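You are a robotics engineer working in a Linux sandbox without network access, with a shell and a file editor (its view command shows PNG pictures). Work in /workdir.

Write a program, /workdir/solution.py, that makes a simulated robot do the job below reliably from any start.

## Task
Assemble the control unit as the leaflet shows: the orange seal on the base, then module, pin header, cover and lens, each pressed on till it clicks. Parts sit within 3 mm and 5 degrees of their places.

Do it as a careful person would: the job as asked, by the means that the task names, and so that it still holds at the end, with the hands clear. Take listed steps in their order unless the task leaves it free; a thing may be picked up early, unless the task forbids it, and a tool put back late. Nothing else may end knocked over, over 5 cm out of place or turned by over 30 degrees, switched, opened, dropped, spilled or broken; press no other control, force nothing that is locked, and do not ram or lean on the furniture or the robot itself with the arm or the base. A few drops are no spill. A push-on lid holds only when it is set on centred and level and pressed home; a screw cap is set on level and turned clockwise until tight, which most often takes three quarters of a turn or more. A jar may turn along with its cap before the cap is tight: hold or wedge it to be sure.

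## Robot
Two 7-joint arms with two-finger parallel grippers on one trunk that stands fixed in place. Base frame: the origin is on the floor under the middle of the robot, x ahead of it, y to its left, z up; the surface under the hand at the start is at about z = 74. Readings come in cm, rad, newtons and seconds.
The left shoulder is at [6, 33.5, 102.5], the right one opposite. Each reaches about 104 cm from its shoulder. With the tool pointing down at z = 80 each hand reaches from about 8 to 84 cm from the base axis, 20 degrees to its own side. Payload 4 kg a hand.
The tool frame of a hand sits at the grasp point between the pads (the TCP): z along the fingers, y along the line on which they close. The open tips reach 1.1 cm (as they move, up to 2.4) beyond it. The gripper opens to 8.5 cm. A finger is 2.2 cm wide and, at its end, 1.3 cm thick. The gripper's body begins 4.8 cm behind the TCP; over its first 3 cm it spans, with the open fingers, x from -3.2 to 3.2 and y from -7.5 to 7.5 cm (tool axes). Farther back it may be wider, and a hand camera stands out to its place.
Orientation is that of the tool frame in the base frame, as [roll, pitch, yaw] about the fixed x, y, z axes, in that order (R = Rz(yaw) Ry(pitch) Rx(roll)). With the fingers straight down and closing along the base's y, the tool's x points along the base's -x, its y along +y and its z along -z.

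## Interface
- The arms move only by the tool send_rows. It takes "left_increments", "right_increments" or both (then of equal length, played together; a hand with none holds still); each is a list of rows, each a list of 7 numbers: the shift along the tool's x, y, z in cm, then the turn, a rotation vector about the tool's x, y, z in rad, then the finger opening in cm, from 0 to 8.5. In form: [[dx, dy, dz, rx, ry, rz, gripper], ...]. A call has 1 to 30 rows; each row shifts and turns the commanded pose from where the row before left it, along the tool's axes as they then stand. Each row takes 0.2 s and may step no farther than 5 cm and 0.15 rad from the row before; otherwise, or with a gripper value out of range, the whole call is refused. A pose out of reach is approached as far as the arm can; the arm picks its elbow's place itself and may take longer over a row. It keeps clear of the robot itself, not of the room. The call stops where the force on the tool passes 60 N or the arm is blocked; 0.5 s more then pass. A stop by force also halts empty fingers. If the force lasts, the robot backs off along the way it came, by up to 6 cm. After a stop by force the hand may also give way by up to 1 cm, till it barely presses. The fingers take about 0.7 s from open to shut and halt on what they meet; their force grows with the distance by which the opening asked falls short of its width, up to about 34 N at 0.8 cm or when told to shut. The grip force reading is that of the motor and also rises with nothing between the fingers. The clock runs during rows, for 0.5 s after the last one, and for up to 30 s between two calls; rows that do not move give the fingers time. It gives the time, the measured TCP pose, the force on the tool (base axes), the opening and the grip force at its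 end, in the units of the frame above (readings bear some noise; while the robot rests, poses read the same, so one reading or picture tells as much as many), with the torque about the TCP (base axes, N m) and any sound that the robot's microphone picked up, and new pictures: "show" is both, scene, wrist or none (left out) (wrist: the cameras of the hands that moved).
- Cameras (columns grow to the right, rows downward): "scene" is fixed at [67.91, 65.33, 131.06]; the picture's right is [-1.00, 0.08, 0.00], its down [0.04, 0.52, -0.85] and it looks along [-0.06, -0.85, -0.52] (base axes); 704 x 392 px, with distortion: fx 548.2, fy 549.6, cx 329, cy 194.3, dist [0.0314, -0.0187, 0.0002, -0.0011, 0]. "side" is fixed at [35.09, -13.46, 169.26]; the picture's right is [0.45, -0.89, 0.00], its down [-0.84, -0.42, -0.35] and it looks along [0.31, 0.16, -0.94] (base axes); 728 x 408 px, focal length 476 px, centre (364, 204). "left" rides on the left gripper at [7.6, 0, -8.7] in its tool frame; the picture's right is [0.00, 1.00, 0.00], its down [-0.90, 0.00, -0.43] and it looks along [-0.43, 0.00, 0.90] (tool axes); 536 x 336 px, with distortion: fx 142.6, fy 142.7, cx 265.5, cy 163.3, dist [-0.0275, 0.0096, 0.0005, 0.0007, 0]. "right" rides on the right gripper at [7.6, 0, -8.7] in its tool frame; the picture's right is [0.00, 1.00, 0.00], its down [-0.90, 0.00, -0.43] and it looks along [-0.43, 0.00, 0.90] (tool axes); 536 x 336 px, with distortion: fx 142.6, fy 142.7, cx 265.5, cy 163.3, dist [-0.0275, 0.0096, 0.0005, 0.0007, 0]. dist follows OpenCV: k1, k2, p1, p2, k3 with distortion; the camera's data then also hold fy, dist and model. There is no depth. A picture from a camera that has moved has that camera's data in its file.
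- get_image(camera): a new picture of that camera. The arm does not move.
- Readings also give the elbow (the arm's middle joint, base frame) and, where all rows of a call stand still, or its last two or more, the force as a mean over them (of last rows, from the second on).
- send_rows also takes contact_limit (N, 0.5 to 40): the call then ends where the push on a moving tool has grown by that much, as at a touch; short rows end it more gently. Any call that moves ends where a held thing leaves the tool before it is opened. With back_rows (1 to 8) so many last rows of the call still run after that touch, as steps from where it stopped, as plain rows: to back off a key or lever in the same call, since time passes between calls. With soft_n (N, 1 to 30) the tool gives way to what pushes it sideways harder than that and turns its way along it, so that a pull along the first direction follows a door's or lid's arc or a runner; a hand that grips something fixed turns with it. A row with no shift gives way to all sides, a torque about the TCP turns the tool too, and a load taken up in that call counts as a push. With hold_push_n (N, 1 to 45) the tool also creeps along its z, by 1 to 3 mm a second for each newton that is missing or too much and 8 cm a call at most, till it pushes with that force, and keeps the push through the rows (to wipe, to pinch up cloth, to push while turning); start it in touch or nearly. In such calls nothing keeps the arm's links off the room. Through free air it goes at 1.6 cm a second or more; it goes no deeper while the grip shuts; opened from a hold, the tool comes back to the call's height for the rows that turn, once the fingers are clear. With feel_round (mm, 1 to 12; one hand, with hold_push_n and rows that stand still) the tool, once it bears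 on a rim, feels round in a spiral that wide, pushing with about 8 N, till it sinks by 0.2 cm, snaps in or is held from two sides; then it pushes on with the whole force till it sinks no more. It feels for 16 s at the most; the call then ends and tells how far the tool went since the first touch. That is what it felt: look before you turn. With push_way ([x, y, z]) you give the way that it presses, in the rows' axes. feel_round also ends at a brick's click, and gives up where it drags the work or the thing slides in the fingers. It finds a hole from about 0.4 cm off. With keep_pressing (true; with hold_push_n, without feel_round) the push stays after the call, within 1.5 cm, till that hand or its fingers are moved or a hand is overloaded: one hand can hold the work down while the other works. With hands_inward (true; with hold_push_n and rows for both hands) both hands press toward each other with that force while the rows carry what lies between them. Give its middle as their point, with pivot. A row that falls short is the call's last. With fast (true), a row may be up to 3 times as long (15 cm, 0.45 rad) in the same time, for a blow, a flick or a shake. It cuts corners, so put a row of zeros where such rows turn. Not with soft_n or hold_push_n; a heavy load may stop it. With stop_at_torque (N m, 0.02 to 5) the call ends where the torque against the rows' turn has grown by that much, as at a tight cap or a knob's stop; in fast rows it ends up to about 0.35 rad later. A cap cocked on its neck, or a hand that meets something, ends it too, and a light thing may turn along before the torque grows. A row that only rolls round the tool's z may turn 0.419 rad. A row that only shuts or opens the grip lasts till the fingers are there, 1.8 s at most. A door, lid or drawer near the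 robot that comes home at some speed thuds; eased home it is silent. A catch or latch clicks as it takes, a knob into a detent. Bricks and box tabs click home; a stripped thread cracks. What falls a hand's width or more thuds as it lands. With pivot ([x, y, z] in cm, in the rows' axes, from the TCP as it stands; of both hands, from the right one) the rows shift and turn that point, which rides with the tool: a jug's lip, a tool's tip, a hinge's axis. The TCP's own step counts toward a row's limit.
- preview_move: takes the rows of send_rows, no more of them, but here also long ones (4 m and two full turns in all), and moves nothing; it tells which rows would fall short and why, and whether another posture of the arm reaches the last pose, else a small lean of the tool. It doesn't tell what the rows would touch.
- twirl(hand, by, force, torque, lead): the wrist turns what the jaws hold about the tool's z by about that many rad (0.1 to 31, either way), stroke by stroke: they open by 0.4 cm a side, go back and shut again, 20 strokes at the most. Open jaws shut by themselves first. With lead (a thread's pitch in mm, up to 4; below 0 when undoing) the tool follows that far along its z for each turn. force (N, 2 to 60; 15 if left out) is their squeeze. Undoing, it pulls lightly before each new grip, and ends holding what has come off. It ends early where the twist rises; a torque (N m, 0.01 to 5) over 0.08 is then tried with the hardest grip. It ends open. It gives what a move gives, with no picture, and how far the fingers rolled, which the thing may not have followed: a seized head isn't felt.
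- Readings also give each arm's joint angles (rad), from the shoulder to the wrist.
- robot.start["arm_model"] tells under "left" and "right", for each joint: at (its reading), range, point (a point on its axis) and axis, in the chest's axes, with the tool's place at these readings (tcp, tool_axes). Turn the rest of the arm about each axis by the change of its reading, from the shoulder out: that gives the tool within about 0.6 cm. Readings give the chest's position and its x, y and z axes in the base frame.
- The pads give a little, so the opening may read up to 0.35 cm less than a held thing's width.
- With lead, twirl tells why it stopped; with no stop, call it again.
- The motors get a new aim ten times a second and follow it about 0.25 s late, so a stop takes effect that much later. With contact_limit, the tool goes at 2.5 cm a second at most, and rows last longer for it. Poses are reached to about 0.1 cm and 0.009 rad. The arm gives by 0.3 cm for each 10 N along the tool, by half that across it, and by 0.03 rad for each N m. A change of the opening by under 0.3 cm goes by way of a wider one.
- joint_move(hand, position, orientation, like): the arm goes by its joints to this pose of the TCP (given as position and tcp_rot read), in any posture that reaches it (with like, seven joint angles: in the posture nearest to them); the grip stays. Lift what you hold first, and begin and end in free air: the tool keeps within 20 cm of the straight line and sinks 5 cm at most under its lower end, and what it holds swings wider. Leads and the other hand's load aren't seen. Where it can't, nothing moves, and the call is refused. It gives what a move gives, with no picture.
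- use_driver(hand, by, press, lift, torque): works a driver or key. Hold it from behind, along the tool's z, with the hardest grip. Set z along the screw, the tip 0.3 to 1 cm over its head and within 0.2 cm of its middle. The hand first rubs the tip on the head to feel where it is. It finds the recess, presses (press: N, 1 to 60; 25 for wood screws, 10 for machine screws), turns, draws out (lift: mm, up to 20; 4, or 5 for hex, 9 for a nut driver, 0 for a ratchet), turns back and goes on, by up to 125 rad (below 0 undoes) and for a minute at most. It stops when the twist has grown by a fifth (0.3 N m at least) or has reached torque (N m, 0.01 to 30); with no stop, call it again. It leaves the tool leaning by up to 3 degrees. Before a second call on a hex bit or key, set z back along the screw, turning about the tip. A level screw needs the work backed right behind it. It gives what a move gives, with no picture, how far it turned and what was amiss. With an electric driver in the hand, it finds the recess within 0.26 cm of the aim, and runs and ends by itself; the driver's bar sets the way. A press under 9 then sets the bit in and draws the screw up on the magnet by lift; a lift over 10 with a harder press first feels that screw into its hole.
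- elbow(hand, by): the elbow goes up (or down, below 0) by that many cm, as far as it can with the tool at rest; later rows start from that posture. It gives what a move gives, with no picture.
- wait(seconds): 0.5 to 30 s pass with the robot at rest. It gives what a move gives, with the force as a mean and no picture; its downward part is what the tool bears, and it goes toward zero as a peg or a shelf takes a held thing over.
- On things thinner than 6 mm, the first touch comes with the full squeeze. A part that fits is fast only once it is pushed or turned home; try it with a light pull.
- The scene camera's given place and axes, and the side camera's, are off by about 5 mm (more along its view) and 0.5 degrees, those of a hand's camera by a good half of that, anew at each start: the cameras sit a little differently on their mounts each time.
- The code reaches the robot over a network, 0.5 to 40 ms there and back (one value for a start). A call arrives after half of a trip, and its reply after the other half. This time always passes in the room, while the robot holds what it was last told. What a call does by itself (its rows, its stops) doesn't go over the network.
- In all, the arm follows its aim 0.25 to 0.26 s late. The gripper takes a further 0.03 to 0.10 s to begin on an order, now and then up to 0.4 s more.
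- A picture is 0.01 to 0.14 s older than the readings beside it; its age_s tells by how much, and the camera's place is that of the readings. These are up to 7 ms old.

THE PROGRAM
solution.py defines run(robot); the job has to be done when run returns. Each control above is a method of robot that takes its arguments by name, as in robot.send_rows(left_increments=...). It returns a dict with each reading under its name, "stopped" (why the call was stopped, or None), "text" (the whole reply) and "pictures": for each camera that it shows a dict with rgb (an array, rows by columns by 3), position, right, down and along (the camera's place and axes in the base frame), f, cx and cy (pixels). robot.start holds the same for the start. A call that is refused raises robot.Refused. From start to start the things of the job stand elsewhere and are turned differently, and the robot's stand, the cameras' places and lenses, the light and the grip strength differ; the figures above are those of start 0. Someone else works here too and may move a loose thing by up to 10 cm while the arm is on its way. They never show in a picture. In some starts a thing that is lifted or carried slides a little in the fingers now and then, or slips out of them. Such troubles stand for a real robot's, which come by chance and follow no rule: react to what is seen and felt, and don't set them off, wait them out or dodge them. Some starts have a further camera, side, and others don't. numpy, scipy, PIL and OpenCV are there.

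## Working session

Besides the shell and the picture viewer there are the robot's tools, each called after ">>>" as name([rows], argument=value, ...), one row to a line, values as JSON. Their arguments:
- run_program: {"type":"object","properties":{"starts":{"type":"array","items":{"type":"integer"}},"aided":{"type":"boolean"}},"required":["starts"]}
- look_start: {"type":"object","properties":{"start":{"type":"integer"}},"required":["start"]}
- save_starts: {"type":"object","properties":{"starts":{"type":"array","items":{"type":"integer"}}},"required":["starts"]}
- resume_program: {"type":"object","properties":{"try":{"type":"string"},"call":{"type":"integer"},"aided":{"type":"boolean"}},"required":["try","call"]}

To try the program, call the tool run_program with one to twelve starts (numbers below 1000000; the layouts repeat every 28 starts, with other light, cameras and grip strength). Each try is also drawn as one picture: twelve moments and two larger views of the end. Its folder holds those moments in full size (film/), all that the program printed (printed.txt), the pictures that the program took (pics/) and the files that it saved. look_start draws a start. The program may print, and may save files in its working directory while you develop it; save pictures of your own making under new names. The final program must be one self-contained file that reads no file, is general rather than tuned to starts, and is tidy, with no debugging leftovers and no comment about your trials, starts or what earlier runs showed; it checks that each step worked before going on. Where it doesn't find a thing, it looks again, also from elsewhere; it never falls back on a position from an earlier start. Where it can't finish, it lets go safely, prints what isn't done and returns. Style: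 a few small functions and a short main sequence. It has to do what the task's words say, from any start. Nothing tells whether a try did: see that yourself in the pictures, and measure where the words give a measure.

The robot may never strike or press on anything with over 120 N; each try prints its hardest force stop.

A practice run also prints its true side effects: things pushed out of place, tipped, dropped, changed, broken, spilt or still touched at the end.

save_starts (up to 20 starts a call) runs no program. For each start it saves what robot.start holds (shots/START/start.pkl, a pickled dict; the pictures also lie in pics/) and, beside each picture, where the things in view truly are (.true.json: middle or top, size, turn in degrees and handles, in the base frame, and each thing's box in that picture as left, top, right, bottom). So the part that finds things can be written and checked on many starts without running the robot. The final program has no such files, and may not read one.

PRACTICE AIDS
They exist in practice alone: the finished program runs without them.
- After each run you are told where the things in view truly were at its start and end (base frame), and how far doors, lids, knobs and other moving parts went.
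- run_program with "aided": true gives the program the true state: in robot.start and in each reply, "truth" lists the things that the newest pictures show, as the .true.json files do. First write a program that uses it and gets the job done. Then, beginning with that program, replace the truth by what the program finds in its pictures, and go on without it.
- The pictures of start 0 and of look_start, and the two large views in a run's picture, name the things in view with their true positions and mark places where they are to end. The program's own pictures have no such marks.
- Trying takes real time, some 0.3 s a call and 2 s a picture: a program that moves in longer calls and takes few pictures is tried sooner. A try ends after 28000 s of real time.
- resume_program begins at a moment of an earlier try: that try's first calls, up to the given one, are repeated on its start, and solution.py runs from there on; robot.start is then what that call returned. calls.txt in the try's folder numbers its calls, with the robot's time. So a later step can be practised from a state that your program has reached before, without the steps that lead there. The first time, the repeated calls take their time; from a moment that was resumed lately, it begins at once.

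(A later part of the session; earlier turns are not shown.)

```bash
cd /workdir; ls runs/035_start3003 runs/035_start3003/pics | head -80; cat runs/035_start3003/printed.txt; sed -n 420,800p solution.py
```

```text
runs/035_start3003:
calls.txt
film
film.png
pics
printed.txt
solution.py

runs/035_start3003/pics:
000_left.json
000_left.png
000_right.json
000_right.png
000_scene.json
000_scene.png
000_side.json
000_side.png
006_left.json
006_left.png
010_left.json
010_left.png
013_left.json
013_left.png
018_right.json
018_right.png
022_right.json
022_right.png
025_right.json
025_right.png
030_right.json
030_right.png
042_left.json
042_left.png
046_left.json
046_left.png
049_left.json
049_left.png
054_right.json
054_right.png
058_right.json
058_right.png
062_right.json
062_right.png
065_right.json
065_right.png
069_right.json
069_right.png
072_right.json
072_right.png
077_left.json
077_left.png
081_left.json
081_left.png
084_left.json
084_left.png
089_right.json
089_right.png
093_right.json
093_right.png
096_right.json
096_right.png
100_right.json
100_right.png
103_right.json
103_right.png
107_right.json
107_right.png
110_right.json
110_right.png
114_right.json
114_right.png
117_right.json
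117_right.png
121_right.json
121_right.png
124_right.json
124_right.png
127_right.json
127_right.png
132_left.json
Stopping: the base is not to be seen.
Not fitted: seal, module, header, cover, lens.

def hand_view(hand):
    """A picture from the hand's camera, undistorted and balanced by the bench's colour."""
    hand.stay()
    picture = hand.robot.get_image(camera=hand.side)["pictures"][hand.side]
    given = pose(picture["position"])
    given[:3, :3] = np.c_[picture["right"], picture["down"], picture["along"]]
    lens = np.array([[picture["f"], 0, picture["cx"]], [0, picture.get("fy", picture["f"]), picture["cy"]], [0, 0, 1]])
    view = View(given, lens, hand)
    view.rgb = np.float32(cv2.undistort(picture["rgb"], lens, np.array(picture.get("dist", np.zeros(5)))))
    view.hidden = behind_gripper(view) | (view.rgb.max(axis=2) == 0)
    middle = np.mgrid[52:78:1., -40:40:1., BENCH_HEIGHT:BENCH_HEIGHT + 1].reshape(3, -1).T
    samples = view.sample(view.rgb, middle)
    if np.isfinite(samples[:, 0]).sum() > 300:
        hand.balance = COLOURS[BENCH] / np.nanmedian(samples, axis=0)
    view.rgb *= hand.balance
    view.classes = classify(view.rgb)
    view.evidence = np.float32([np.where(view.classes == colour, 1, -1) for colour in range(len(COLOURS))])
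    return view


CELL = 0.25                 # of the map of the bench
GRID = np.moveaxis(np.mgrid[30:100:CELL, -60:60:CELL, 0:1], 0, -1)[:, :, 0]


def top_view(views, height):
    """The views merged into one from far above, true for things at this height."""
    layers = np.array([view.sample(view.classes, GRID + height * UP) for view in views])
    seen = np.maximum(np.isfinite(layers).sum(axis=0), 1)
    top = View(tool_pose(GRID[0, 0] + (height + 1e4) * UP, np.pi / 2), np.diag([1e4 / CELL, 1e4 / CELL, 1]))
    top.evidence = np.float32([2 * (layers == colour).sum(axis=0) / seen - 1 for colour in range(len(COLOURS))])
    return top


def cells(points):
    """The index of the grid cells under these points."""
    index = np.clip((points[..., :2] - GRID[0, 0, :2]) / CELL, 0, np.subtract(GRID.shape[:2], 1)).astype(int)
    return index[..., 0], index[..., 1]


def distance_to(mask):
    return ndimage.distance_transform_edt(~mask) * CELL


def beyond_bench(bare):
    """Where the bench ends or the leaflet stands: the wide areas in which no bare bench was seen."""
    size = int(12 / CELL)
    return ndimage.maximum_filter(ndimage.uniform_filter(np.float32(bare), size) < .04, size + 2)


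class Patch:
    """The piece of a view round a part, in which the part's model is drawn and compared."""

    def __init__(self, view, model, place, margin):
        self.view, self.model = view, model
        pixels = view.project(apply(place, corners(model)))
        size = np.array(view.evidence.shape[:0:-1])
        self.low = np.clip(pixels.min(axis=0) - margin, 0, size - 8).astype(int)
        high = np.clip(pixels.max(axis=0) + margin, self.low + 8, size).astype(int)
        self.box = np.s_[self.low[1]:high[1], self.low[0]:high[0]]
        self.shape = tuple(high - self.low)[::-1]
        self.colours = np.array([face[0] for face in model])
        contours = [contour for face in model for contour in face[3]]
        self.points = np.concatenate(contours)
        self.cuts = np.cumsum([len(contour) for contour in contours])[:-1]
        firsts = np.array([face[3][0][:3] for face in model])
        self.origins, self.normals = firsts[:, 0], np.cross(firsts[:, 1] - firsts[:, 0], firsts[:, 2] - firsts[:, 1])

    def draw(self, place, fine):
        """The numbers of the faces in sight, and how much of each pixel each of them covers."""
        eye = (np.linalg.inv(place) @ self.view.camera)[:3, 3]
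        pixels = (self.view.project(apply(place, self.points)) - self.low + .5) * fine - .5
        outlines = iter(np.split(np.rint(np.clip(pixels, -1e4, 1e4) * 16).astype(np.int32), self.cuts))
        polygons = [[next(outlines) for _ in face[3]] for face in self.model]
        facing = np.flatnonzero(np.sum((eye - self.origins) * self.normals, axis=1) > 0)
        image = np.zeros(np.multiply(self.shape, fine), np.uint8)
        for i in sorted(facing, key=lambda i: min(eye[2] - self.model[i][1], self.model[i][2] - eye[2])):
            cv2.fillPoly(image, polygons[i], int(i + 1), shift=4)
        faces = np.union1d(np.flatnonzero(cv2.calcHist([image], [0], None, [255], [1, 256])), facing[:1])
        masks = (cv2.compare(image, int(i + 1), cv2.CMP_EQ) for i in faces)
        cover = [cv2.resize(mask, self.shape[::-1], interpolation=cv2.INTER_AREA) for mask in masks]
        return faces, np.float32(cover) / 255

    def layers(self, place):
        """How much of each pixel each of the model's colours covers, and the main colour."""
        faces, cover = self.draw(place, 2)
        layers = {colour: cover[self.colours[faces] == colour].sum(axis=0) for colour in set(self.colours[faces])}
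        return layers, max(layers, key=lambda colour: layers[colour].sum())

    def colouring(self, place):
        """The share of the model on which the picture shows the right colour."""
        layers, _ = self.layers(place)
        right = sum(layer[self.view.classes[self.box] == colour].sum() for colour, layer in layers.items())
        return right / max(np.sum(list(layers.values())), 1)

    def agreement(self, place, shifts):
        """How well the picture's colours agree with the model's at each shift."""
        wanted, main = self.layers(place)
        inside = sum(wanted.values())
        wanted[main] -= .3 * (cv2.dilate(inside, np.ones((7, 7))) - inside)
        centre = apply(place, self.points).mean(axis=0)
        moves = self.view.project(centre + shifts) - self.view.project(centre[None])
        moves = np.rint(moves).clip(-500, 500).astype(int)
        first, size = moves.min(axis=0), np.ptp(moves, axis=0) + self.shape[::-1]
        crop = np.c_[np.eye(2), -self.low - first]
        total = sum(cv2.matchTemplate(cv2.warpAffine(self.view.evidence[colour], crop, size), template, cv2.TM_CCORR)
                    for colour, template in wanted.items())
        return total[moves[:, 1] - first[1], moves[:, 0] - first[0]]

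    def background(self, alpha, colour):
        """The picture with the part, and all that has its colour, filled in from around."""
        rgb = self.view.rgb[self.box]
        own = cv2.dilate(np.uint8(self.view.classes[self.box] == colour), np.ones((3, 3)))
        known = np.float32((cv2.dilate(alpha, np.ones((3, 3))) < .1) & (own == 0))[..., None]
        filled = COLOURS[BENCH]
        for sigma in (8, 3, 1.2):
            filled = (blur(rgb * known, sigma) + .02 * filled) / (blur(known, sigma)[..., None] + .02)
        return np.where(known > 0, rgb, filled)

    def flow(self, place, faces, cover):
        """How each pixel's column and row change with each small shift and turn of the part."""
        camera = np.linalg.inv(place) @ self.view.camera
        eye, lens = camera[:3, 3], self.view.lens @ camera[:3, :3].T
        rows, columns = np.mgrid[self.box]
        rays = np.float32(np.dstack([columns, rows, np.ones_like(rows)]) @ np.linalg.inv(lens).T)
        depth = 1e-4 * np.linalg.norm(eye)
        for i, share in zip(faces, cover):
            extent = (self.model[i][3][0] - eye) @ lens[2]
            plane = (self.origins[i] - eye) @ self.normals[i] / np.minimum(rays @ self.normals[i], -1e-9)
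            depth = depth + share * np.clip(plane, extent.min(), extent.max())
        depth = (depth / (cover.sum(axis=0) + 1e-4))[..., None]
        shifts = [(lens[axis] - pixels[..., None] * lens[2]) / depth for axis, pixels in enumerate((columns, rows))]
        points = eye + rays * depth
        return np.float32([np.moveaxis(np.dstack([shift, np.cross(points, shift)]), -1, 0) for shift in shifts])

    def equations(self, place, sigma):
        """The normal equations for a small step of the part, and the mismatch with and without the part.

        Each face takes the colour that the picture shows there; only detail of about the blur's size counts.
        """
        def band(image):
            return (blur(image, sigma) - blur(image, 2 + 2 * sigma)).reshape(-1, *image.shape[2:])

        faces, cover = self.draw(place, FINE)
        cover = np.array([blur(face, SOFT) for face in cover])
        rgb, alpha, palette = self.view.rgb[self.box], cover.sum(axis=0), COLOURS[self.colours[faces]]
        background = self.background(alpha, self.colours[faces[cover.sum(axis=(1, 2)).argmax()]])
        soft = blur(background, SOFT)
        design = np.array([band(face) for face in cover])
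        solver = np.float32(np.linalg.inv(design @ design.T + TRUST * sigma ** 3 * np.eye(len(faces)))) @ design
        rest = band(rgb - soft * (1 - alpha[..., None]))
        palette = palette + solver @ (rest - design.T @ palette)
        error, layer = rest - design.T @ palette, np.tensordot(cover, palette, (0, 0))
        edges = [np.gradient(layer, axis=axis) - soft * np.gradient(alpha, axis=axis)[..., None] for axis in (1, 0)]
        across, down = self.flow(place, faces, cover)[..., None]
        slopes = np.array([band(change) for change in -across * edges[0] - down * edges[1]])
        slopes -= design.T @ (solver @ slopes)
        size, bare = (np.sum(values ** 2, axis=1) / OUTLIER ** 2 for values in (error, band(rgb - soft)))
        weighted = (slopes / (1 + size)[:, None]).reshape(6, -1) / 30 ** 2
        mismatch = [np.log1p(size).sum(), np.log1p(bare).sum()]
        return weighted @ slopes.reshape(6, -1).T, weighted @ error.ravel(), mismatch


def adjoint(matrix):
    """Carries a small step (shift, turn) from the axes of a pose into those of its parent."""
    rotation = matrix[:3, :3]
    return np.block([[rotation, np.cross(matrix[:3, 3], rotation.T).T], [np.zeros((3, 3)), rotation]])


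@dataclass
class Belief:
    """Where a model is expected, and the doubt about that as shifts and turns about its middle."""
    model: list
    place: np.ndarray
    doubt: tuple


def refine(belief, views, place, blurs, calibrate=False):
    """Move a model till it matches the views. Gives its place, and each view's mismatch with and without it.

    With calibrate, the mount of the camera that took the views is corrected as well.
    """
    hand, frame, inverse = views[0].hand, pose(middle_of(belief.model, belief.place)), np.linalg.inv
    prior = np.diag(1 / np.square(np.r_[belief.doubt, MOUNT_DOUBT * (1 if calibrate else 1e-4)]))
    patches = [Patch(view, belief.model, place, 12) for view in views]
    for sigma in blurs:
        mount = hand.mount if calibrate else np.eye(4)
        strayed = between(frame, place @ inverse(belief.place) @ frame) + between(np.eye(4), mount)
        matrix, vector, mismatch = prior, -prior @ np.concatenate(strayed), []
        for patch in patches:
            square, pull, cost = patch.equations(place, sigma)
            chain = np.c_[adjoint(inverse(place) @ frame), -adjoint(inverse(place) @ patch.view.camera)]
            matrix, vector, mismatch = matrix + chain.T @ square @ chain, vector + chain.T @ pull, mismatch + [cost]
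        step = np.linalg.solve(matrix, vector)
        place = frame @ pose(step[:3], step[3:6]) @ inverse(frame) @ place
        if calibrate:
            hand.mount = hand.mount @ pose(step[6:9], step[9:])
    return place, np.array(mismatch)


def best_fit(beliefs, views, calibrate=False):
    """Of several beliefs, the one that explains most. Gives its place and the share explained in each view."""
    fits = []
    for belief in beliefs:
        place, mismatch = refine(belief, views, belief.place, (3, 2, 2, 1.3))
        colours = sum(Patch(view, belief.model, place, 4).agreement(place, np.zeros((1, 3)))[0] for view in views)
        fits.append((np.diff(mismatch).sum() + colours, place, belief))
    _, place, belief = max(fits, key=lambda fit: fit[0])
    if calibrate:
        place, _ = refine(belief, views, belief.place, (4, 4, 3, 3, 2, 1.3), calibrate)
    place, mismatch = refine(belief, views, place, (1, 1, 1), calibrate)
    coloured = np.mean([Patch(view, belief.model, place, 4).colouring(place) for view in views]) > .5
    return place, coloured * (1 - mismatch[:, 0] / np.maximum(mismatch[:, 1], 1))


def search(model, views, places, shifts):
    """Each place at the shift where the colours agree best, the best first."""
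    found = []
    for place in places:
        scores = sum(Patch(view, model, place, 4).agreement(place, shifts) for view in views)
        found.append((scores.max(), pose(shifts[scores.argmax()]) @ place))
    return [place for _, place in sorted(found, key=lambda entry: -entry[0])]


def middle_of(model, place):
    points = corners(model)
    return apply(place, (points.min(axis=0) + points.max(axis=0))[None] / 2)[0]


def turned(model, place, turn):
    """A place turned about the model's middle."""
    middle = middle_of(model, place)
    return pose(middle, turn) @ pose(-middle) @ place


def resting(model, point, turn, headings=np.radians(np.arange(0, 360, 15))):
    """Poses of a model that lies on a point after a turn, one for each heading."""
    lying = pose(turn=turn)
    foot = np.r_[middle_of(model, lying)[:2], apply(lying, corners(model))[:, 2].min()]
    return [pose(point, heading * UP) @ pose(-foot) @ lying for heading in headings]


# ---------------------------------------------------------------- finding things

CLEAR = 5.5                 # height above the bench at which hands and parts travel
SLIDE = .8                  # how far a part may have slid down the fingers
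ENOUGH = .3                 # share of a picture's detail that a model must explain
MIDDLE = (58, 0)            # of what both arms reach
SURVEY = ((57, 18, -2.9), (66, 10, 0), (62, 9, 1.4))    # x, y and heading of the left hand; the right one mirrors them
NEARBY = np.mgrid[-3:3.01:.15, -3:3.01:.15, 0:3.6:.5].reshape(3, -1).T      # shifts at which a model is tried
CLOSE = np.mgrid[-.6:.61:.1, -.6:.61:.1, -.6:.61:.2].reshape(3, -1).T


class Bench:
    """The hands, and what they have found out about the bench and the things on it."""

    def __init__(self, robot):
        self.hands = [Hand(robot, side) for side in ("left", "right")]
        self.height = BENCH_HEIGHT
        self.overview = []                              # the views of the last survey
        self.room = np.zeros(GRID.shape[:2])            # from each cell to the next thing or edge
        self.beyond = np.zeros(GRID.shape[:2])          # how far each cell lies outside the bench, or inside (< 0)
        self.points = {}                                # where each thing was last seen or let go
        self.base, self.base_views = None, []
        self.fitted = []
        self.caution = 1                                # grows while the fingers meet things or miss the part

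    @property
    def clicks(self):
        return sum(hand.clicks for hand in self.hands)

    def nearest(self, point):
        return self.hands[int(point[1] < 0)]

    def seat(self, part):
        return self.base @ pose(part.seat)

    def overhang(self, points):
        """How far each point reaches into the space of the leaflet, which leans back from its foot."""
        depth = self.beyond[cells(points)] * (points[..., 0] > 65)
        return excess(depth, .45 * excess(points[..., 2], self.height))

    def unit(self, *more):
        """The model of the base with the parts that are on it."""
        parts = [*self.fitted, *more]
        hidden = "module" if any(part.name == "cover" for part in parts) else None
        return BASE + [face for part in parts if part.name != hidden for face in shifted(part.model, part.seat)]


def travel(bench, hand, goal):
    """Go to a pose, or as near as keeps the hand and its load above all things and clear of the leaflet."""
    outline = hand_outline(hand.opening, hand.opening)
    if hand.task:
        load = apply(np.linalg.inv(hand.task.hold), corners(hand.task.part.model))
        outline = np.r_[outline, load, load + SLIDE * UP]

    def clearing(tools):
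        points = apply(tools, outline)
        lift = excess(bench.height + CLEAR, points[..., 2].min())
        return pose((-bench.overhang(points + lift * UP).max(), 0, lift))

    goal = clearing(goal) @ goal
    for attempt in range(4):
        if attempt == 2 or attempt == 0 and hand.flipped and not hand.task:
            hand.unwind(bench.height + 20)
        start = raised(hand.tool, clearing(hand.tool)[2, 3])
        detour = clearing(hand.path(start, goal))
        waypoints = [start, detour @ start, detour @ goal, goal] if np.abs(detour[:3, 3]).max() > .3 else [start, goal]
        if hand.move(*waypoints, step=2.5 if hand.task else STEP) or attempt and distance(hand.tool, goal) < 3:
            return
    raise Setback(f"the {hand.side} hand does not get to {goal[:3, 3].round()}")


def call_up(bench, hand):
    """Park the other hand."""
    for other in bench.hands:
        if other is not hand and distance(other.tool, other.home) > 3:
            travel(bench, other, other.home)


def look(bench, hand, tool):
    call_up(bench, hand)
    travel(bench, hand, tool)
    return hand_view(hand)


def survey(bench):
    """Look the whole bench over with both hands."""
    bench.overview = [look(bench, hand, tool_pose((x, y * hand.sign, bench.height + 20), heading * hand.sign))
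                      for hand in bench.hands for x, y, heading in SURVEY]
    bare = top_view(bench.overview, bench.height).evidence[BENCH] > 0
    outside = beyond_bench(bare)
    bench.room, bench.beyond = distance_to(~bare), distance_to(~outside) - distance_to(outside)


def free_spots(bench, radius):
    """Points on the bench with that much room round them, nearest to the middle first."""
    points = GRID[bench.room > min(radius, bench.room.max() - .5)] + bench.height * UP
    for taken in bench.points.values():
        gaps = np.linalg.norm(points - taken, axis=1)
        points = points[gaps >= min(radius + 4, gaps.max())]
    return points[np.argsort(np.linalg.norm(points[:, :2] - MIDDLE, axis=1))]


def feel_height(bench):
    """Touch the bench with closed fingers where it is bare."""
    for _ in range(3):
        point = free_spots(bench, 6)[0]
        hand = bench.nearest(point)
        touch = hand.facing(point, 2, fingertip(0) * UP)
        view = look(bench, hand, touch)
        if np.nanmean(view.sample(view.classes == BENCH, GRID[:17, :17] - GRID[8, 8] + point)) > .97:
            break
        survey(bench)
    hand.set_grip(0)
    if hand.move(raised(touch, 1.2), step=1, contact_limit=TOUCH):
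        hand.move(raised(touch, -1.2), step=.1, contact_limit=TOUCH)
    height = apply(hand.tool, hand_outline(0, 0))[:, 2].min()
    if abs(height - bench.height) < 1:
        bench.height = height
    travel(bench, hand, hand.tool)
    hand.set_grip(WIDE)


def spot(bench, model, views, wrong):
    """The point on the bench at which views from afar seem to show a model, other than the wrong ones."""
    top = top_view(views, bench.height + .65 * corners(model)[:, 2].max())
    top.evidence[:, bench.beyond > 0] = -1
    points = GRID[(bench.beyond < 0) & (np.abs(GRID[..., 1]) < 50)]
    for point in wrong:
        points = points[np.linalg.norm(points[:, :2] - point[:2], axis=1) > 2.5]
    places = resting(model, GRID[100, 200] + bench.height * UP, (0, 0, 0))
    return middle_of(model, search(model, [top], places, points - GRID[100, 200])[0])


def lay(bench, part, place):
    """A fitted place made to rest on the bench, where it nearly does."""
    for turn in part.turns:
        up = (place @ np.linalg.inv(pose(turn=turn)))[:3, 2]
        if up[2] > np.cos(.04):
            place = turned(part.model, place, np.cross(up, UP))
```

View /workdir/runs/035_start3003/film.png

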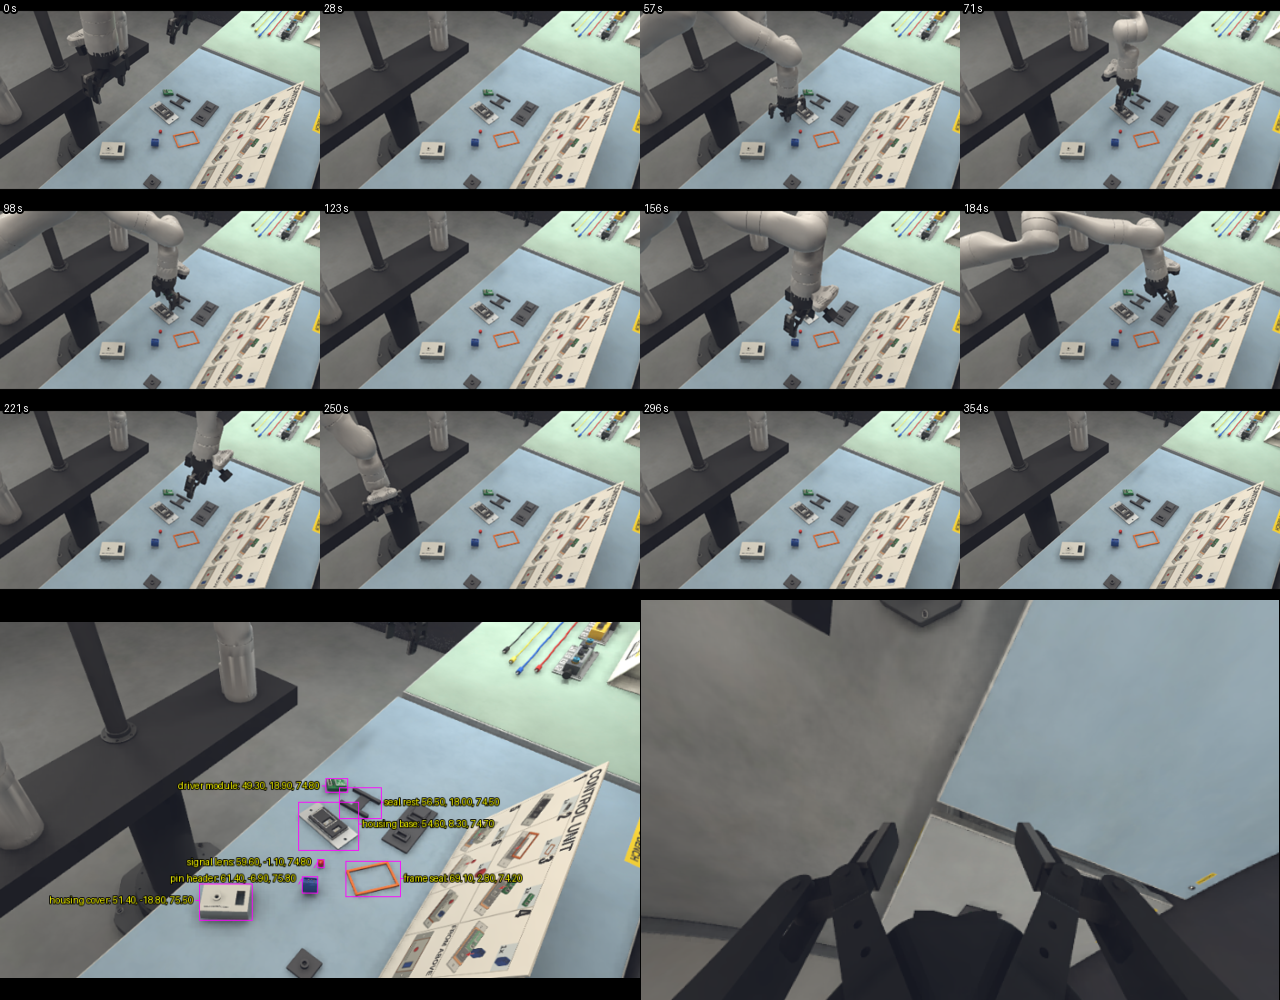

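```bash
cd /workdir; sed -n 800,1280p solution.py
```

```text
            place = turned(part.model, place, np.cross(up, UP))
    gap = apply(place, corners(part.model))[:, 2].min() - bench.height
    return raised(place, -gap) if gap < .2 else place


def as_usual(part, model, views, point):
    """Beliefs about a part that lies near a point in one of its usual ways."""
    flat = part is HOUSING
    shifts, beliefs = NEARBY[NEARBY[:, 2] == 0] if flat else NEARBY, []
    for turn in part.turns:
        upright = turn == part.turns[0]
        headings = np.radians(np.arange(0, 360 / (part.symmetry if upright else 1), 15))
        places = search(model, views, resting(model, point, turn, headings), shifts)
        places = places[:3 if upright else 1] + ([turned(model, places[0], np.pi * UP)] if len(headings) > 12 else [])
        tilt = part.tilt if upright else .1
        beliefs += [Belief(model, place, (2, 2, .005 if flat else 1, tilt, tilt, .3)) for place in places]
    return beliefs


def as_fallen(part, views, point):
    """Beliefs about a part that may lean on something in any way."""
    model, places = part.model, []
    for tilt in np.arange(.4, part.tumble, .45):
        count = 1 + int(12 * np.sin(tilt) / part.symmetry)
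        for way in np.linspace(0, 2 * np.pi / part.symmetry, count, endpoint=False):
            turn = tilt * np.array([np.cos(way), np.sin(way), 0])
            places += resting(model, point, turn, np.radians(np.arange(0, 360, 24)))
    places = search(model, views, places, NEARBY[NEARBY[:, 2] < 2])[:8]
    for step in (.2, .1, .1):
        nudges = step * np.r_[np.zeros((1, 3)), np.eye(3), -np.eye(3)]
        places = [search(model, views, [turned(model, place, nudge) for nudge in nudges], CLOSE)[0] for place in places]
    return [Belief(model, place, (2, 2, 1, .3, .3, .3)) for place in places]


def measure(bench, part, models, views, point, calibrate):
    """The place of a part that close views show near a point, and the share of each view that it explains."""
    point = np.r_[point[:2], bench.height]
    beliefs = [belief for model in models for belief in as_usual(part, model, views, point)]
    place, shares = best_fit(beliefs, views, calibrate)
    if part is not HOUSING and np.median(shares) < 2.2 * ENOUGH:
        return best_fit([Belief(part.model, place, beliefs[0].doubt), *as_fallen(part, views, point)], views)
    return place, shares


def look_round(bench, hand, point, attempt=0):
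    """Close views of a point from three sides, which change a little with each attempt."""
    rolls = np.array([-1.3, .55, 2.4])[::1 if hand.roll(hand.tool) < MID_ROLL else -1] + .2 * (attempt % 3)
    return [look(bench, hand, hand.facing(point, roll, 6.5 * UP)) for roll in rolls]


def glance(bench, hand, point, attempt):
    """A view of a point from a loaded hand, turned so that the load hangs over the bare bench and far from its edge."""
    wanted = hand.roll(hand.task.goal @ hand.task.hold)
    rolls = np.r_[wanted, -1.8:3:.3]
    tools = np.array([hand.facing(point, roll, np.array([7, 0, 9])) for roll in rolls])
    below = cells(tools[:, :3, 3])
    cost = np.abs(rolls - wanted) + excess(bench.beyond[below], -9) + .3 * excess(4, bench.room[below])
    return [look(bench, hand, tools[np.argsort(cost)[3 * attempt]])]


def locate(bench, part, models, hand=None, calibrate=False):
    """Find a thing and measure its place from close by. Gives the place and the views."""
    holding, wrong = hand and hand.task, []
    point = bench.points.get(part.name)
    if point is None:
        point = spot(bench, models[0], bench.overview, wrong)
    for attempt in range(3 if holding else 9):
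        viewer = hand or bench.nearest(point)
        views = (glance if holding else look_round)(bench, viewer, point, attempt)
        if calibrate:
            viewer.mount = np.eye(4)
        place, shares = measure(bench, part, models, views, point, calibrate)
        if (shares.min() - .15 if calibrate else np.median(shares)) > ENOUGH:
            bench.points[part.name] = middle_of(part.model, place)
            return lay(bench, part, place), views
        if attempt % 3 == 1 and not holding:
            survey(bench)
        elif attempt:
            wrong = wrong[-1:] + [point]
        point = spot(bench, models[0], views if attempt == 0 or holding else bench.overview, wrong)
    raise (Setback if holding else Lost)(f"the {part.name} is not to be seen")


def locate_unit(bench, hand=None, maybe=None, calibrate=False):
    """Measure the base's place; one more part may be on it by now."""
    models = [bench.unit()] + ([bench.unit(maybe)] if maybe else [])
    bench.base, views = locate(bench, HOUSING, models, hand, calibrate)
    bench.base_views = views if len(views) > 1 else bench.base_views


# ---------------------------------------------------------------- choosing a grasp

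LEANS = np.radians([0, 6, -6, 12, -12, 18, -18, 25, -25, 33, -33, 42, -42, 52, -52, 62, -62, 70, -70])
TALLEST = np.array([0, 3.1, 1.35, 2, 3.1, 4.7, 3])     # what each colour can reach above the bench
PLAY = 1.1                  # how much wider than the part the fingers come down
DETOUR = 2.5                # the cost of setting a part down on the way
HOPELESS = 20               # the cost from which a plan is not tried


@dataclass
class Plan:
    part: Part
    hand: Hand
    grip: Grip
    place: np.ndarray       # where the part lies
    pick: np.ndarray        # the tool in the part's frame as it takes hold
    hold: np.ndarray        # the same once the part is in the fingers
    goal: np.ndarray        # where the part is to go
    direct: bool            # onto the unit, or else to a better place on the bench
    taken: bool = False     # whether the fingers got hold of the part


def lowest_tip(grip, lean, along):
    """How low the middle of a leant fingertip's edge may go, at a point along the grip's faces."""
    def rise(half):
        corner = 1.1 * abs(np.sin(lean))
        return min(corner, (half + along * np.sign(lean)) * abs(np.tan(lean))) if half < 1 else corner

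    return max(height + rise(half) for half, height in grip.floors or ((1.1, grip.heights[0] + .06),))


def holds(grip, direct):
    """Tool poses in the part's frame, with a cost for each; those for the direct way leave room at the seat."""
    face = np.meshgrid(np.linspace(-.5, .5, 45) * grip.length, 0, np.linspace(*grip.heights, 12))
    face = np.stack(face, -1).reshape(-1, 3)
    reach = max(grip.length / 2 - 1.2, .6)
    lifts = (0, .3, .7) if direct else (-.5, -.25, 0, .3, .7)
    found = []
    for lean, along, lift in itertools.product(LEANS, np.linspace(-reach, reach, 7), lifts):
        pad = tool_pose((along, 0, lowest_tip(grip, lean, along) + lift), 0, (0, lean, 0))
        x, _, z = apply(np.linalg.inv(pad), face).T
        touching = face[(np.abs(x) < 1.05) & (z < 0) & (z > -3.7)]
        if len(touching):
            tool = grip.frame @ pad @ pose((0, 0, -fingertip(grip.width)))
            offset = abs(touching[:, 0].mean()) + .2 * abs(along) + np.hypot(*grip.frame[:2, 3])
            found += [(tool @ pose(turn=flip * UP), len(touching), offset, abs(lean)) for flip in (0, np.pi)]
    tools, area, offset, lean = map(np.array, zip(*found))
    cost = 4 * (1 - area / area.max()) ** 2 + .25 * offset + lean * (.7 + .5 * lean)
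    return tools[cost < 4], cost[cost < 4]


def unit_height(bench, points):
    """How high the unit stands at each point, NaN beside it."""
    local = apply(np.linalg.inv(bench.base), points)[..., :2]
    heights = np.full(local.shape[:-1], np.nan)
    over = (np.abs(local) < corners(BASE).max(axis=0)[:2]).all(axis=-1)
    near, tops = local[over], 0
    for _, _, top, (contour, *_) in bench.unit():
        if np.ptp(contour[:, 2]) == 0:
            within = (near >= contour.min(axis=0)[:2]) & (near <= contour.max(axis=0)[:2])
            tops = np.maximum(tops, top * within.all(axis=-1))
    heights[over] = tops
    return heights


def hindrance(bench, points, views):
    """How deep each set of points lies in things; views show where low places are free."""
    height = points[..., 2] - bench.height
    low = height < CLEAR - .7
    ceiling = np.full(low.sum(), CLEAR - .7)
    for view in views:
        ceiling = np.fmin(ceiling, view.sample(TALLEST[view.classes], points[low]))
    unit = unit_height(bench, points[low])
    depth = 20 * excess(-height, 0) + 2 * bench.overhang(points)
    depth[low] += np.minimum(excess(np.where(np.isnan(unit), ceiling, unit), height[low]), .5)
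    return depth.sum(axis=-1)


def pose_costs(bench, hand, grip, tools, views):
    """The cost of having the hand at these poses, and of rising from them."""
    cost = np.maximum(hand.strain(tools), hand.strain(raised(tools, CLEAR)))
    possible = np.isfinite(cost)
    points = apply(tools[possible], hand_outline(grip.width, grip.width + PLAY))
    cost[possible] += bench.caution * hindrance(bench, points, views)
    return cost


def best_picks(bench, hand, part, grip, tools, place, views, sways, tried):
    """For each hold, the easiest tool pose that leads to it, and its cost. Poses like those tried before cost more."""
    turns = np.array([pose(turn=(sway, 0, 0)) for sway in sways])
    picks = (part.alike(np.eye(4))[:, None, None] @ tools @ turns[:, None]).reshape(-1, *tools.shape)
    cost = pose_costs(bench, hand, grip, place @ picks, views)
    cost += np.tile(np.abs(np.sin(sways)) * (26 if np.ptp(grip.heights) < .8 else 6), part.symmetry)[:, None]
    for plan in tried:
        likeness = excess(1, np.abs(place @ picks - plan.place @ plan.pick).max(axis=(-1, -2)) / 3)
        cost += likeness * (.3 if plan.taken else 1)
    return picks[cost.argmin(axis=0), np.arange(len(tools))], cost.min(axis=0)


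def plans(bench, part, place, views, goals, direct, tried):
    """(cost, plan) for the best ways to bring a part to one of the goals, which are (pose, cost)."""
    sways, sights = ((0,), bench.base_views) if direct else ((0, .09, -.09, .18, -.18), bench.overview)
    found = []
    for hand, grip in itertools.product(bench.hands, [grip for grip in part.grips if grip.floors or not direct]):
        tools, holding = holds(grip, direct)
        if place[2, 2] < .2 and not direct:
            tools, holding = np.r_[tools, grip.overturn @ tools], np.r_[holding, holding]
        picks, taking = best_picks(bench, hand, part, grip, tools, place, views, sways, tried)
        good = np.flatnonzero(holding + taking < bench.caution * HOPELESS / 2)
        giving = np.array([pose_costs(bench, hand, grip, goal @ tools[good], sights) + cost for goal, cost in goals])
        ranking = sorted(zip((holding + taking)[good] + giving.min(axis=0), good, giving.argmin(axis=0)))
        found += [(total, Plan(part, hand, grip, place, picks[i], tools[i], goals[goal][0], direct))
                  for total, i, goal in ranking[:8] if total < bench.caution * HOPELESS]
    return found


def rests(bench, part):
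    """Poses on the free bench for a part, with a cost that is least when it stands as it would on the unit."""
    point = free_spots(bench, np.abs(corners(part.model)[:, :2]).max() + 2.5)[0]
    angles = np.arange(-6, 6) * np.pi / 6
    headings = np.arctan2(bench.base[1, 0], bench.base[0, 0]) + angles
    return [(place, DETOUR + 2 * np.linalg.norm(turn) + .2 * abs(angle))
            for turn in part.turns for place, angle in zip(resting(part.model, point, turn, headings), angles)]


def choose(bench, part, place, views, tried):
    """The best plan that an arm can follow, if any. What may be upside down unseen is first laid on its side."""
    taken = [plan for plan in tried if plan.taken]
    relayed = bool(taken) and not taken[-1].direct
    stood_up = not taken or relayed and taken[-1].goal[2, 2] > .8
    doubtful = part.two_faced and place[2, 2] > .8 and not stood_up
    seats = [(seat, 0) for seat in part.alike(bench.seat(part))]
    options = [] if doubtful else plans(bench, part, place, views, seats, True, tried)
    if min((cost for cost, _ in options), default=np.inf) > DETOUR + 1 + 5 * relayed:
        survey(bench)
        goals = [(rest, cost) for rest, cost in rests(bench, part) if not doubtful or rest[2, 2] < .5]
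        options += plans(bench, part, place, views, goals, False, tried)
    for cost, plan in sorted(options, key=lambda option: option[0]):
        pick, put = place @ plan.pick, plan.goal @ plan.hold
        call_up(bench, plan.hand)
        if plan.hand.reaches(raised(pick, CLEAR), pick, raised(pick, CLEAR), raised(put, CLEAR), put):
            return plan
    return None


def shoves(bench, hand, part, place, views):
    """(cost, tool, way) for closed fingers behind a part, which is to be pushed that way over the free bench."""
    middle, fingers = middle_of(part.model, place), hand_outline(0, 0)
    for angle, roll in itertools.product(np.arange(16) * np.pi / 8, (-1, 0, 1, 2)):
        way = np.array([np.cos(angle), np.sin(angle), 0])
        extent = (apply(place, corners(part.model)) - middle) @ way
        tool = hand.facing(middle + (extent.min() - 2) * way, roll, fingertip(0) * UP)
        tool = raised(tool, bench.height + .15 - apply(tool, fingers)[:, 2].min())
        ahead = middle + (extent.max() + np.arange(1, 5)[:, None]) * way
        cost = excess(2, bench.room[cells(ahead)]).sum() + .3 * np.linalg.norm(ahead[-1, :2] - MIDDLE)
        yield cost + hand.strain(tool) + hindrance(bench, apply(tool, fingers), views), tool, way


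# ---------------------------------------------------------------- assembling

BACK = pose((0, 0, -2.5))   # the last stretch of the way to a part runs along the fingers
FIRM = 9                    # newtons that press a part home
SQUEEZE = .55               # how much less than a part's width the fingers are asked for
ATTEMPTS = 32               # for all parts together
STUCK = 9                   # the caution from which a part is shoved elsewhere rather than tried again


def reach_down(hand, grasp, opening):
    """Bring the open fingers round a part; if they meet something, draw them back and give False."""
    hand.set_grip(opening)
    for goal, step in ((grasp @ BACK, .6), (grasp @ pose((0, 0, -.6)), .3), (grasp, .15)):
        if not hand.move(goal, step=step, contact_limit=TOUCH) and distance(hand.tool, goal) > .2:
            hand.move(hand.tool @ BACK, step=.6)
            return False
        hand.settle(goal)
    return True


def take(bench, plan, views):
    """Look at a part once more from just above it, and close the fingers on it."""
    hand, part = plan.hand, plan.part
    if views[0].hand is not hand:
        views = look_round(bench, hand, middle_of(part.model, plan.place))
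    views = [*views, look(bench, hand, plan.place @ plan.pick @ BACK)]
    place, shares = best_fit([Belief(part.model, plan.place, (.2, .2, .2, .03, .03, .05))], views)
    if shares[-1] < ENOUGH / 2:
        raise Setback(f"the {part.name} is no longer where it was")
    grasp = lay(bench, part, place) @ plan.pick
    if not any(reach_down(hand, grasp, plan.grip.width + play) for play in (PLAY, PLAY / 2)):
        bench.caution += 2
        raise Setback(f"something is in the way to the {part.name}")
    hand.set_grip(plan.grip.width - SQUEEZE)
    if abs(hand.opening - plan.grip.width) > .3:
        bench.caution += 1
        raise Setback(f"the fingers missed the {part.name}")
    plan.hold = plan.hold @ pose(between(grasp, hand.tool)[0] * (1, 0, 1))
    hand.task, plan.taken, bench.caution = plan, True, 1
    hand.move(raised(hand.tool, 1.5), step=.5)


def push(hand, goal, force):
    """Go down to a pose, and beyond, till there is a click or the push is that firm. Gives the height that is left."""
    hand.stay(2)
    idle, clicks = hand.force[2], hand.clicks
    for level in np.arange(hand.tool[2, 3] - goal[2, 3] - .29, -1, -.29):
        missing = force - (hand.force[2] - idle)
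        if missing < 2 or hand.clicks != clicks:
            break
        if not hand.move(raised(goal, level), step=.1, contact_limit=min(missing, force)):
            break
    return hand.tool[2, 3] - goal[2, 3]


def circle_down(hand, goal):
    """Come down in a narrowing spiral, so that the seal slips over the collar of the base."""
    turns = np.linspace(0, 1, 28)
    offsets = np.c_[.42 * (1 - turns) * np.cos(21 * turns), .42 * (1 - turns) * np.sin(21 * turns), .8 - .45 * turns]
    hand.move(raised(goal, .8), step=.2, contact_limit=TOUCH)
    hand.move(*[pose(offset) @ goal for offset in offsets], contact_limit=2 * FIRM)


def insert(bench, hand):
    """Press the part in the hand onto its seat, till it clicks or at least stands in it."""
    plan, clicks = hand.task, hand.clicks
    part, hover = plan.part, plan.part.entry + .8
    for near in (.25, .45, .7):
        locate_unit(bench, hand)
        plan.goal = min(part.alike(bench.seat(part)), key=lambda seat: np.linalg.norm(between(seat, plan.goal)[1]))
        goal = plan.goal @ plan.hold
        travel(bench, hand, goal)
        hand.move(raised(goal, hover), step=.6, contact_limit=TOUCH)
        hand.settle(raised(goal, hover))
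        if not part.clicks:
            circle_down(hand, goal)
        left = push(hand, goal, FIRM if part.clicks else TOUCH)
        if hand.clicks > clicks or hand.clicks == clicks and abs(left) < near:
            return
        hand.move(raised(hand.tool, hover), step=.5)
        if hand.clicks < clicks:
            raise Setback("a part has come loose")
    raise Setback(f"the {part.name} does not go home")


def set_down(bench, hand):
    """Stand the part in the hand on the bench."""
    goal = hand.task.goal @ hand.task.hold
    travel(bench, hand, goal)
    if hand.move(raised(goal, 1), step=.6, contact_limit=TOUCH):
        push(hand, goal, 3)


def let_go(bench, hand):
    """Open the fingers a little, draw them out and rise."""
    if hand.task:
        bench.points[hand.task.part.name] = middle_of(hand.task.part.model, hand.tool @ np.linalg.inv(hand.task.hold))
    hand.task = None
    if hand.grip < WIDE:
        if hand.grip < hand.opening - .3:
            hand.set_grip(hand.opening + PLAY)
        hand.move(hand.tool @ BACK, step=.6)
        travel(bench, hand, hand.tool)
        hand.set_grip(WIDE)


def put_away(bench, hand):
    """Free a hand after a setback, setting down what it still holds."""
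    if hand.holding:
        plan = hand.task
        plan.goal, _ = min(rests(bench, plan.part), key=lambda rest: rest[1] + pose_costs(
            bench, hand, plan.grip, (rest[0] @ plan.hold)[None], bench.overview)[0])
        with suppress(Setback):
            set_down(bench, hand)
    with suppress(Setback):
        let_go(bench, hand)


def shove(bench, part, place, views):
    """Push a part a little way with closed fingers, to where it may be easier to take."""
    survey(bench)
    hand, bench.caution = bench.nearest(place[:3, 3]), 1
    cost, tool, way = min(shoves(bench, hand, part, place, views), key=lambda option: option[0])
    if not np.isfinite(cost):
        raise Lost(f"the {part.name} is out of reach")
    call_up(bench, hand)
    travel(bench, hand, tool)
    hand.set_grip(0)
    hand.move(raised(tool, 1), step=.6, contact_limit=TOUCH)
    if not hand.move(tool, step=.2, contact_limit=TOUCH):
        hand.move(raised(hand.tool, .3))
    hand.move(pose(4 * way) @ hand.tool, step=.4, contact_limit=TOUCH)
    hand.move(pose(-way) @ hand.tool, step=.4, contact_limit=TOUCH)
    let_go(bench, hand)


def sits(bench, part):
    """Whether the part is seen at its seat; one that has yet to click may stand a little proud."""
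    locate_unit(bench, maybe=part)
    seat, tilt = bench.seat(part), part.tilt / 3
    place, shares = best_fit([Belief(part.model, seat, (.3, .3, .3, tilt, tilt, .1))], bench.base_views)
    shift, turn = np.linalg.norm(between(seat, place), axis=1) / (3 if part.clicks else 1)
    return np.median(shares) > ENOUGH and shift < .2 and turn < .04


def press(bench, part):
    """Press with closed fingers on a part that stands in its seat."""
    top = apply(bench.seat(part), corners(part.model)[:, 2].max() * UP[None])[0]
    hand = bench.nearest(top)
    tool = hand.facing(top, 1.5, fingertip(0) * UP)
    call_up(bench, hand)
    travel(bench, hand, raised(tool, 3))
    hand.set_grip(0)
    hand.move(raised(tool, 1), step=.6, contact_limit=TOUCH)
    hand.settle(raised(tool, 1))
    push(hand, tool, FIRM + 4)
    hand.move(raised(tool, 3), step=.6)
    hand.set_grip(WIDE)


def clicked(bench, parts):
    """Whether as many clicks stand as these parts should give."""
    return bench.clicks >= sum(part.clicks for part in parts)


def is_home(bench, part):
    """Whether a part is heard or seen to be home. While a click is missing, the parts that lie open are pressed."""
    parts = [*bench.fitted, part]
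    if part.clicks and clicked(bench, parts):
        return True
    if not sits(bench, part):
        return False
    for i, other in reversed(list(enumerate(parts))):
        if not clicked(bench, parts) and all(abs(later.seat[0] - other.seat[0]) > 2 for later in parts[i + 1:]):
            press(bench, other)
    return clicked(bench, parts)


def bring(bench, part, tried):
    """Take a part and press it onto the unit, or set it down where it can be taken better."""
    place, views = locate(bench, part, [part.model])
    plan = bench.caution < STUCK and choose(bench, part, place, views, [plan for plan in tried if plan.part is part])
    if not plan:
        shove(bench, part, place, views)
        raise Setback(f"the {part.name} could not be taken as it lay")
    tried.append(plan)
    take(bench, plan, views)
    (insert if plan.direct else set_down)(bench, plan.hand)
    let_go(bench, plan.hand)


def assemble(bench):
    """Fit the parts in their order, going back to one that has come loose."""
    tried = []
    for _ in range(ATTEMPTS):
        part = PARTS[len(bench.fitted)]
        try:
            bring(bench, part, tried)
        except Setback as setback:
            print(f"Trying again: {setback}.")
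            for hand in bench.hands:
                put_away(bench, hand)
        while not clicked(bench, bench.fitted):
            part = bench.fitted.pop()
        with suppress(Setback, Lost):
            if is_home(bench, part):
                bench.fitted.append(part)
        if len(bench.fitted) == len(PARTS):
            return


def run(robot):
    bench = Bench(robot)
    try:
        for hand in bench.hands:
            travel(bench, hand, hand.home)
        survey(bench)
        feel_height(bench)
        for hand in bench.hands:
            locate_unit(bench, hand, calibrate=True)
        assemble(bench)
    except (Setback, Lost, robot.Refused) as trouble:
        print(f"Stopping: {trouble}.")
    for hand in bench.hands:
        put_away(bench, hand)
        with suppress(Setback):
            travel(bench, hand, hand.home)
    missing = [part.name for part in PARTS[len(bench.fitted):]]
    print(f"Not fitted: {', '.join(missing)}." if missing else "The control unit is assembled.")
```

```bash
cd /workdir; ls dev; cat dev/devlib.py; head -60 runs/035_start3003/calls.txt | cut -c1-200; cat runs/035_start3003/pics/042_left.json
```

```text
b_models_param.py
bias.py
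brief.py
c1.py
crop.py
data.py
devlib.py
dims.py
e1.py
e2.py
e3.py
e4.py
ed.py
fitvar.py
g.sh
gate.py
h.sh
hyp.py
hypall.py
inhand.py
lens2.py
lens3.py
lens4.py
lensfit.py
lensshow.py
lensup.py
lib0.py
meas.py
pic.py
remeasure.py
scan.py
short.py
slips.py
vis.py
x1.py
x10.py
x2.py
x3.py
x4.py
x5.py
x6.py
x7.py
x8.py
x9.py

# ---- dev only
import pickle, time
np.set_printoptions(precision=2, suppress=True, linewidth=170)
_LOG = open('log.txt', 'w'); _T0 = time.time(); _TRUTH = {}; _PICS = []; _REC = []; _B = []
NAMES = {'base':'housing base','seal':'frame seal','module':'driver module','header':'pin header','cover':'housing cover','lens':'signal lens'}
HALF = {'base':.74,'seal':.2,'module':.9,'header':1.77,'cover':1.48,'lens':.85}
def log(*a): print(*a, file=_LOG, flush=True)
def things(r):
    t = r.get('truth')
    if isinstance(t, dict): t = t.get('things', t)
    return {x['name']: x for x in t} if t else {}
def start(bench, robot):
    _B.append(bench); _TRUTH.update(things(robot.start))
def note(hand):
    r = hand.reply
    extra = [l for l in r['text'].split('\n') if not l.startswith(('left_', 'right_', 'chest', 'time_s')) and 'joints allow' not in l and l.strip()]
    extra = [l.split('; the commanded')[0].replace('the force on the tool changed by as much as was asked', 'touch') for l in extra]
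    if extra: log('    >', hand.side, '%.0fs' % r['time_s'], hand.tool[:3, 3], ' | '.join(extra)[:230])
def seen(hand, reply):
    for n, t in things(reply).items():
        o = _TRUTH.get(n)
        if o and np.linalg.norm(np.subtract(o['centre'], t['centre'])) > .6 and not (hand.task and NAMES[hand.task.part.name] == n):
            log('    moved', n, o['centre'], '->', t['centre'], t['yaw'], t['tilt'])
    _TRUTH.update(things(reply))
    p = dict(reply['pictures'][hand.side]); p['rgb'] = cv2.imencode('.png', p['rgb'])[1]
    _PICS.append(dict(side=hand.side, tool=hand.tool.copy(), pic=p, truth=dict(_TRUTH), opening=hand.opening, grip=hand.grip, q=hand.reply[hand.side + '_joint angles']))
    return reply
def report(bench, tag, part, place, shares, views, expected=None):
    mid = middle_of(part.model, place); yaw = np.degrees(np.arctan2(place[1, 0], place[0, 0])); tilt = np.degrees(np.arccos(np.clip(place[2, 2], -1, 1)))
    s = '%-7s %-6s %s #%d at %s yaw %.0f tilt %.1f share %s' % (tag, part.name, views[0].hand.side[0], len(_PICS) - 1, mid, yaw, tilt, shares)
    t = _TRUTH.get(NAMES[part.name])
    if t:
        per = 360 / part.symmetry
        s += ' | err %s yaw %.0f true tilt %d' % (apply(place, HALF[part.name] * UP[None])[0] - t['centre'], (yaw - t['yaw'] + per / 2) % per - per / 2, t['tilt'])
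    if expected is not None:
        d = between(expected, place); s += ' | vs expected %s %s' % (d[0], np.degrees(d[1]).round(1))
    log(s)
    _REC.append(dict(tag=tag, part=part.name, place=place, shares=shares, last=len(_PICS) - 1, n=len(views), mount=views[0].hand.mount.copy(), expected=expected, fitted=len(bench.fitted), height=bench.height))
def report_plan(cost, plan, place):
    k, g = place @ plan.pick, plan.goal @ plan.hold
    log('PLAN %s cost %.2f %s width %.1f hold %s lean %.0f/%.0f roll %.1f/%.1f direct %s  [%.0fs real]' % (plan.part.name, cost, plan.hand.side, plan.grip.width, plan.hold[:3, 3], np.degrees(np.linalg.norm(lean_of(k))), np.degrees(np.linalg.norm(lean_of(g))), plan.hand.roll(k), plan.hand.roll(g), plan.direct, time.time() - _T0))
def finish(bench):
    log('END real %.0fs cpu %.0fs sim %.0fs pictures %d' % (time.time() - _T0, time.process_time(), max(h.reply['time_s'] for h in bench.hands), len(_PICS)))
    pickle.dump((_PICS, _REC), open('rec.pkl', 'wb'))
import ctypes, glob as _glob
try: ctypes.CDLL(_glob.glob(np.__path__[0] + '.libs/libscipy_openblas*')[0]).scipy_openblas_set_num_threads64_(1)
except Exception as e: log('blas', e)
cv2.setNumThreads(1)
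def wrapped(f):
    def run(robot):
        try: f(robot)
        except Exception:
            import traceback; log(traceback.format_exc()); print('DEV CRASH')
        finally:
            if _B: finish(_B[0])
    return run
run = wrapped(run)
def peek(bench, hand):
    if not _TRUTH: return
    seen(hand, hand.robot.get_image(camera=hand.side)); plan = hand.task
    t, b = _TRUTH[NAMES[plan.part.name]], _TRUTH[NAMES['base']]
    seat = pose(b['centre'], np.radians(b['yaw']) * UP) @ pose(plan.part.seat)
    mine = apply(hand.tool @ np.linalg.inv(plan.hold), HALF[plan.part.name] * UP[None])[0]; per = 360 / plan.part.symmetry
    log('  truly off', apply(np.linalg.inv(seat), np.array([t['centre']]))[0, :2], 'slid %.2f' % (mine[2] - t['centre'][2]), 'tilt', t['tilt'], 'yaw %.0f' % ((t['yaw'] - b['yaw'] + per / 2) % per - per / 2))
1 2.8 s send_rows
2 6.3 s send_rows
3 9.6 s send_rows
4 11.1 s send_rows
5 11.1 s get_image
6 16.9 s send_rows
7 17.7 s send_rows
8 17.7 s get_image
9 20.9 s send_rows
10 21.6 s send_rows
11 21.7 s get_image
12 28.3 s send_rows
13 31.6 s send_rows
14 33.1 s send_rows
15 33.1 s get_image
16 38.9 s send_rows
17 39.6 s send_rows
18 39.7 s get_image
19 42.9 s send_rows
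20 43.6 s send_rows
21 43.6 s get_image
22 50.3 s send_rows
23 51.9 s send_rows
24 52.6 s send_rows
25 52.6 s get_image
26 54.8 s send_rows
27 56.6 s send_rows
28 60.3 s send_rows
29 61.4 s send_rows
30 63.6 s send_rows
31 67.5 s send_rows
32 70.8 s send_rows
33 71.6 s send_rows
34 71.6 s get_image
35 75.6 s send_rows
36 76.3 s send_rows
37 76.4 s get_image
38 80.3 s send_rows
39 81.1 s send_rows
40 81.1 s get_image
41 89.0 s send_rows
42 92.7 s send_rows
43 93.5 s send_rows
44 93.5 s get_image
45 97.5 s send_rows
46 98.2 s send_rows
47 98.3 s get_image
48 102.2 s send_rows
49 103.0 s send_rows
50 103.0 s get_image
51 107.6 s send_rows
52 108.3 s send_rows
53 108.4 s get_image
54 112.3 s send_rows
55 113.1 s send_rows
56 113.1 s get_image
57 117.1 s send_rows
58 117.8 s send_rows
59 117.9 s get_image
60 122.9 s send_rows
{"position": [47.25, 6.09, 89.96], "right": [-0.2605, 0.9655, 0.0031], "down": [0.8718, 0.2338, 0.4304], "along": [0.4148, 0.1148, -0.9026], "f": 142.6, "cx": 265.5, "cy": 163.3, "fy": 142.7, "dist": [-0.0275, 0.0096, 0.0005, 0.0007, 0], "model": "radial", "age_s": 0.049}
```

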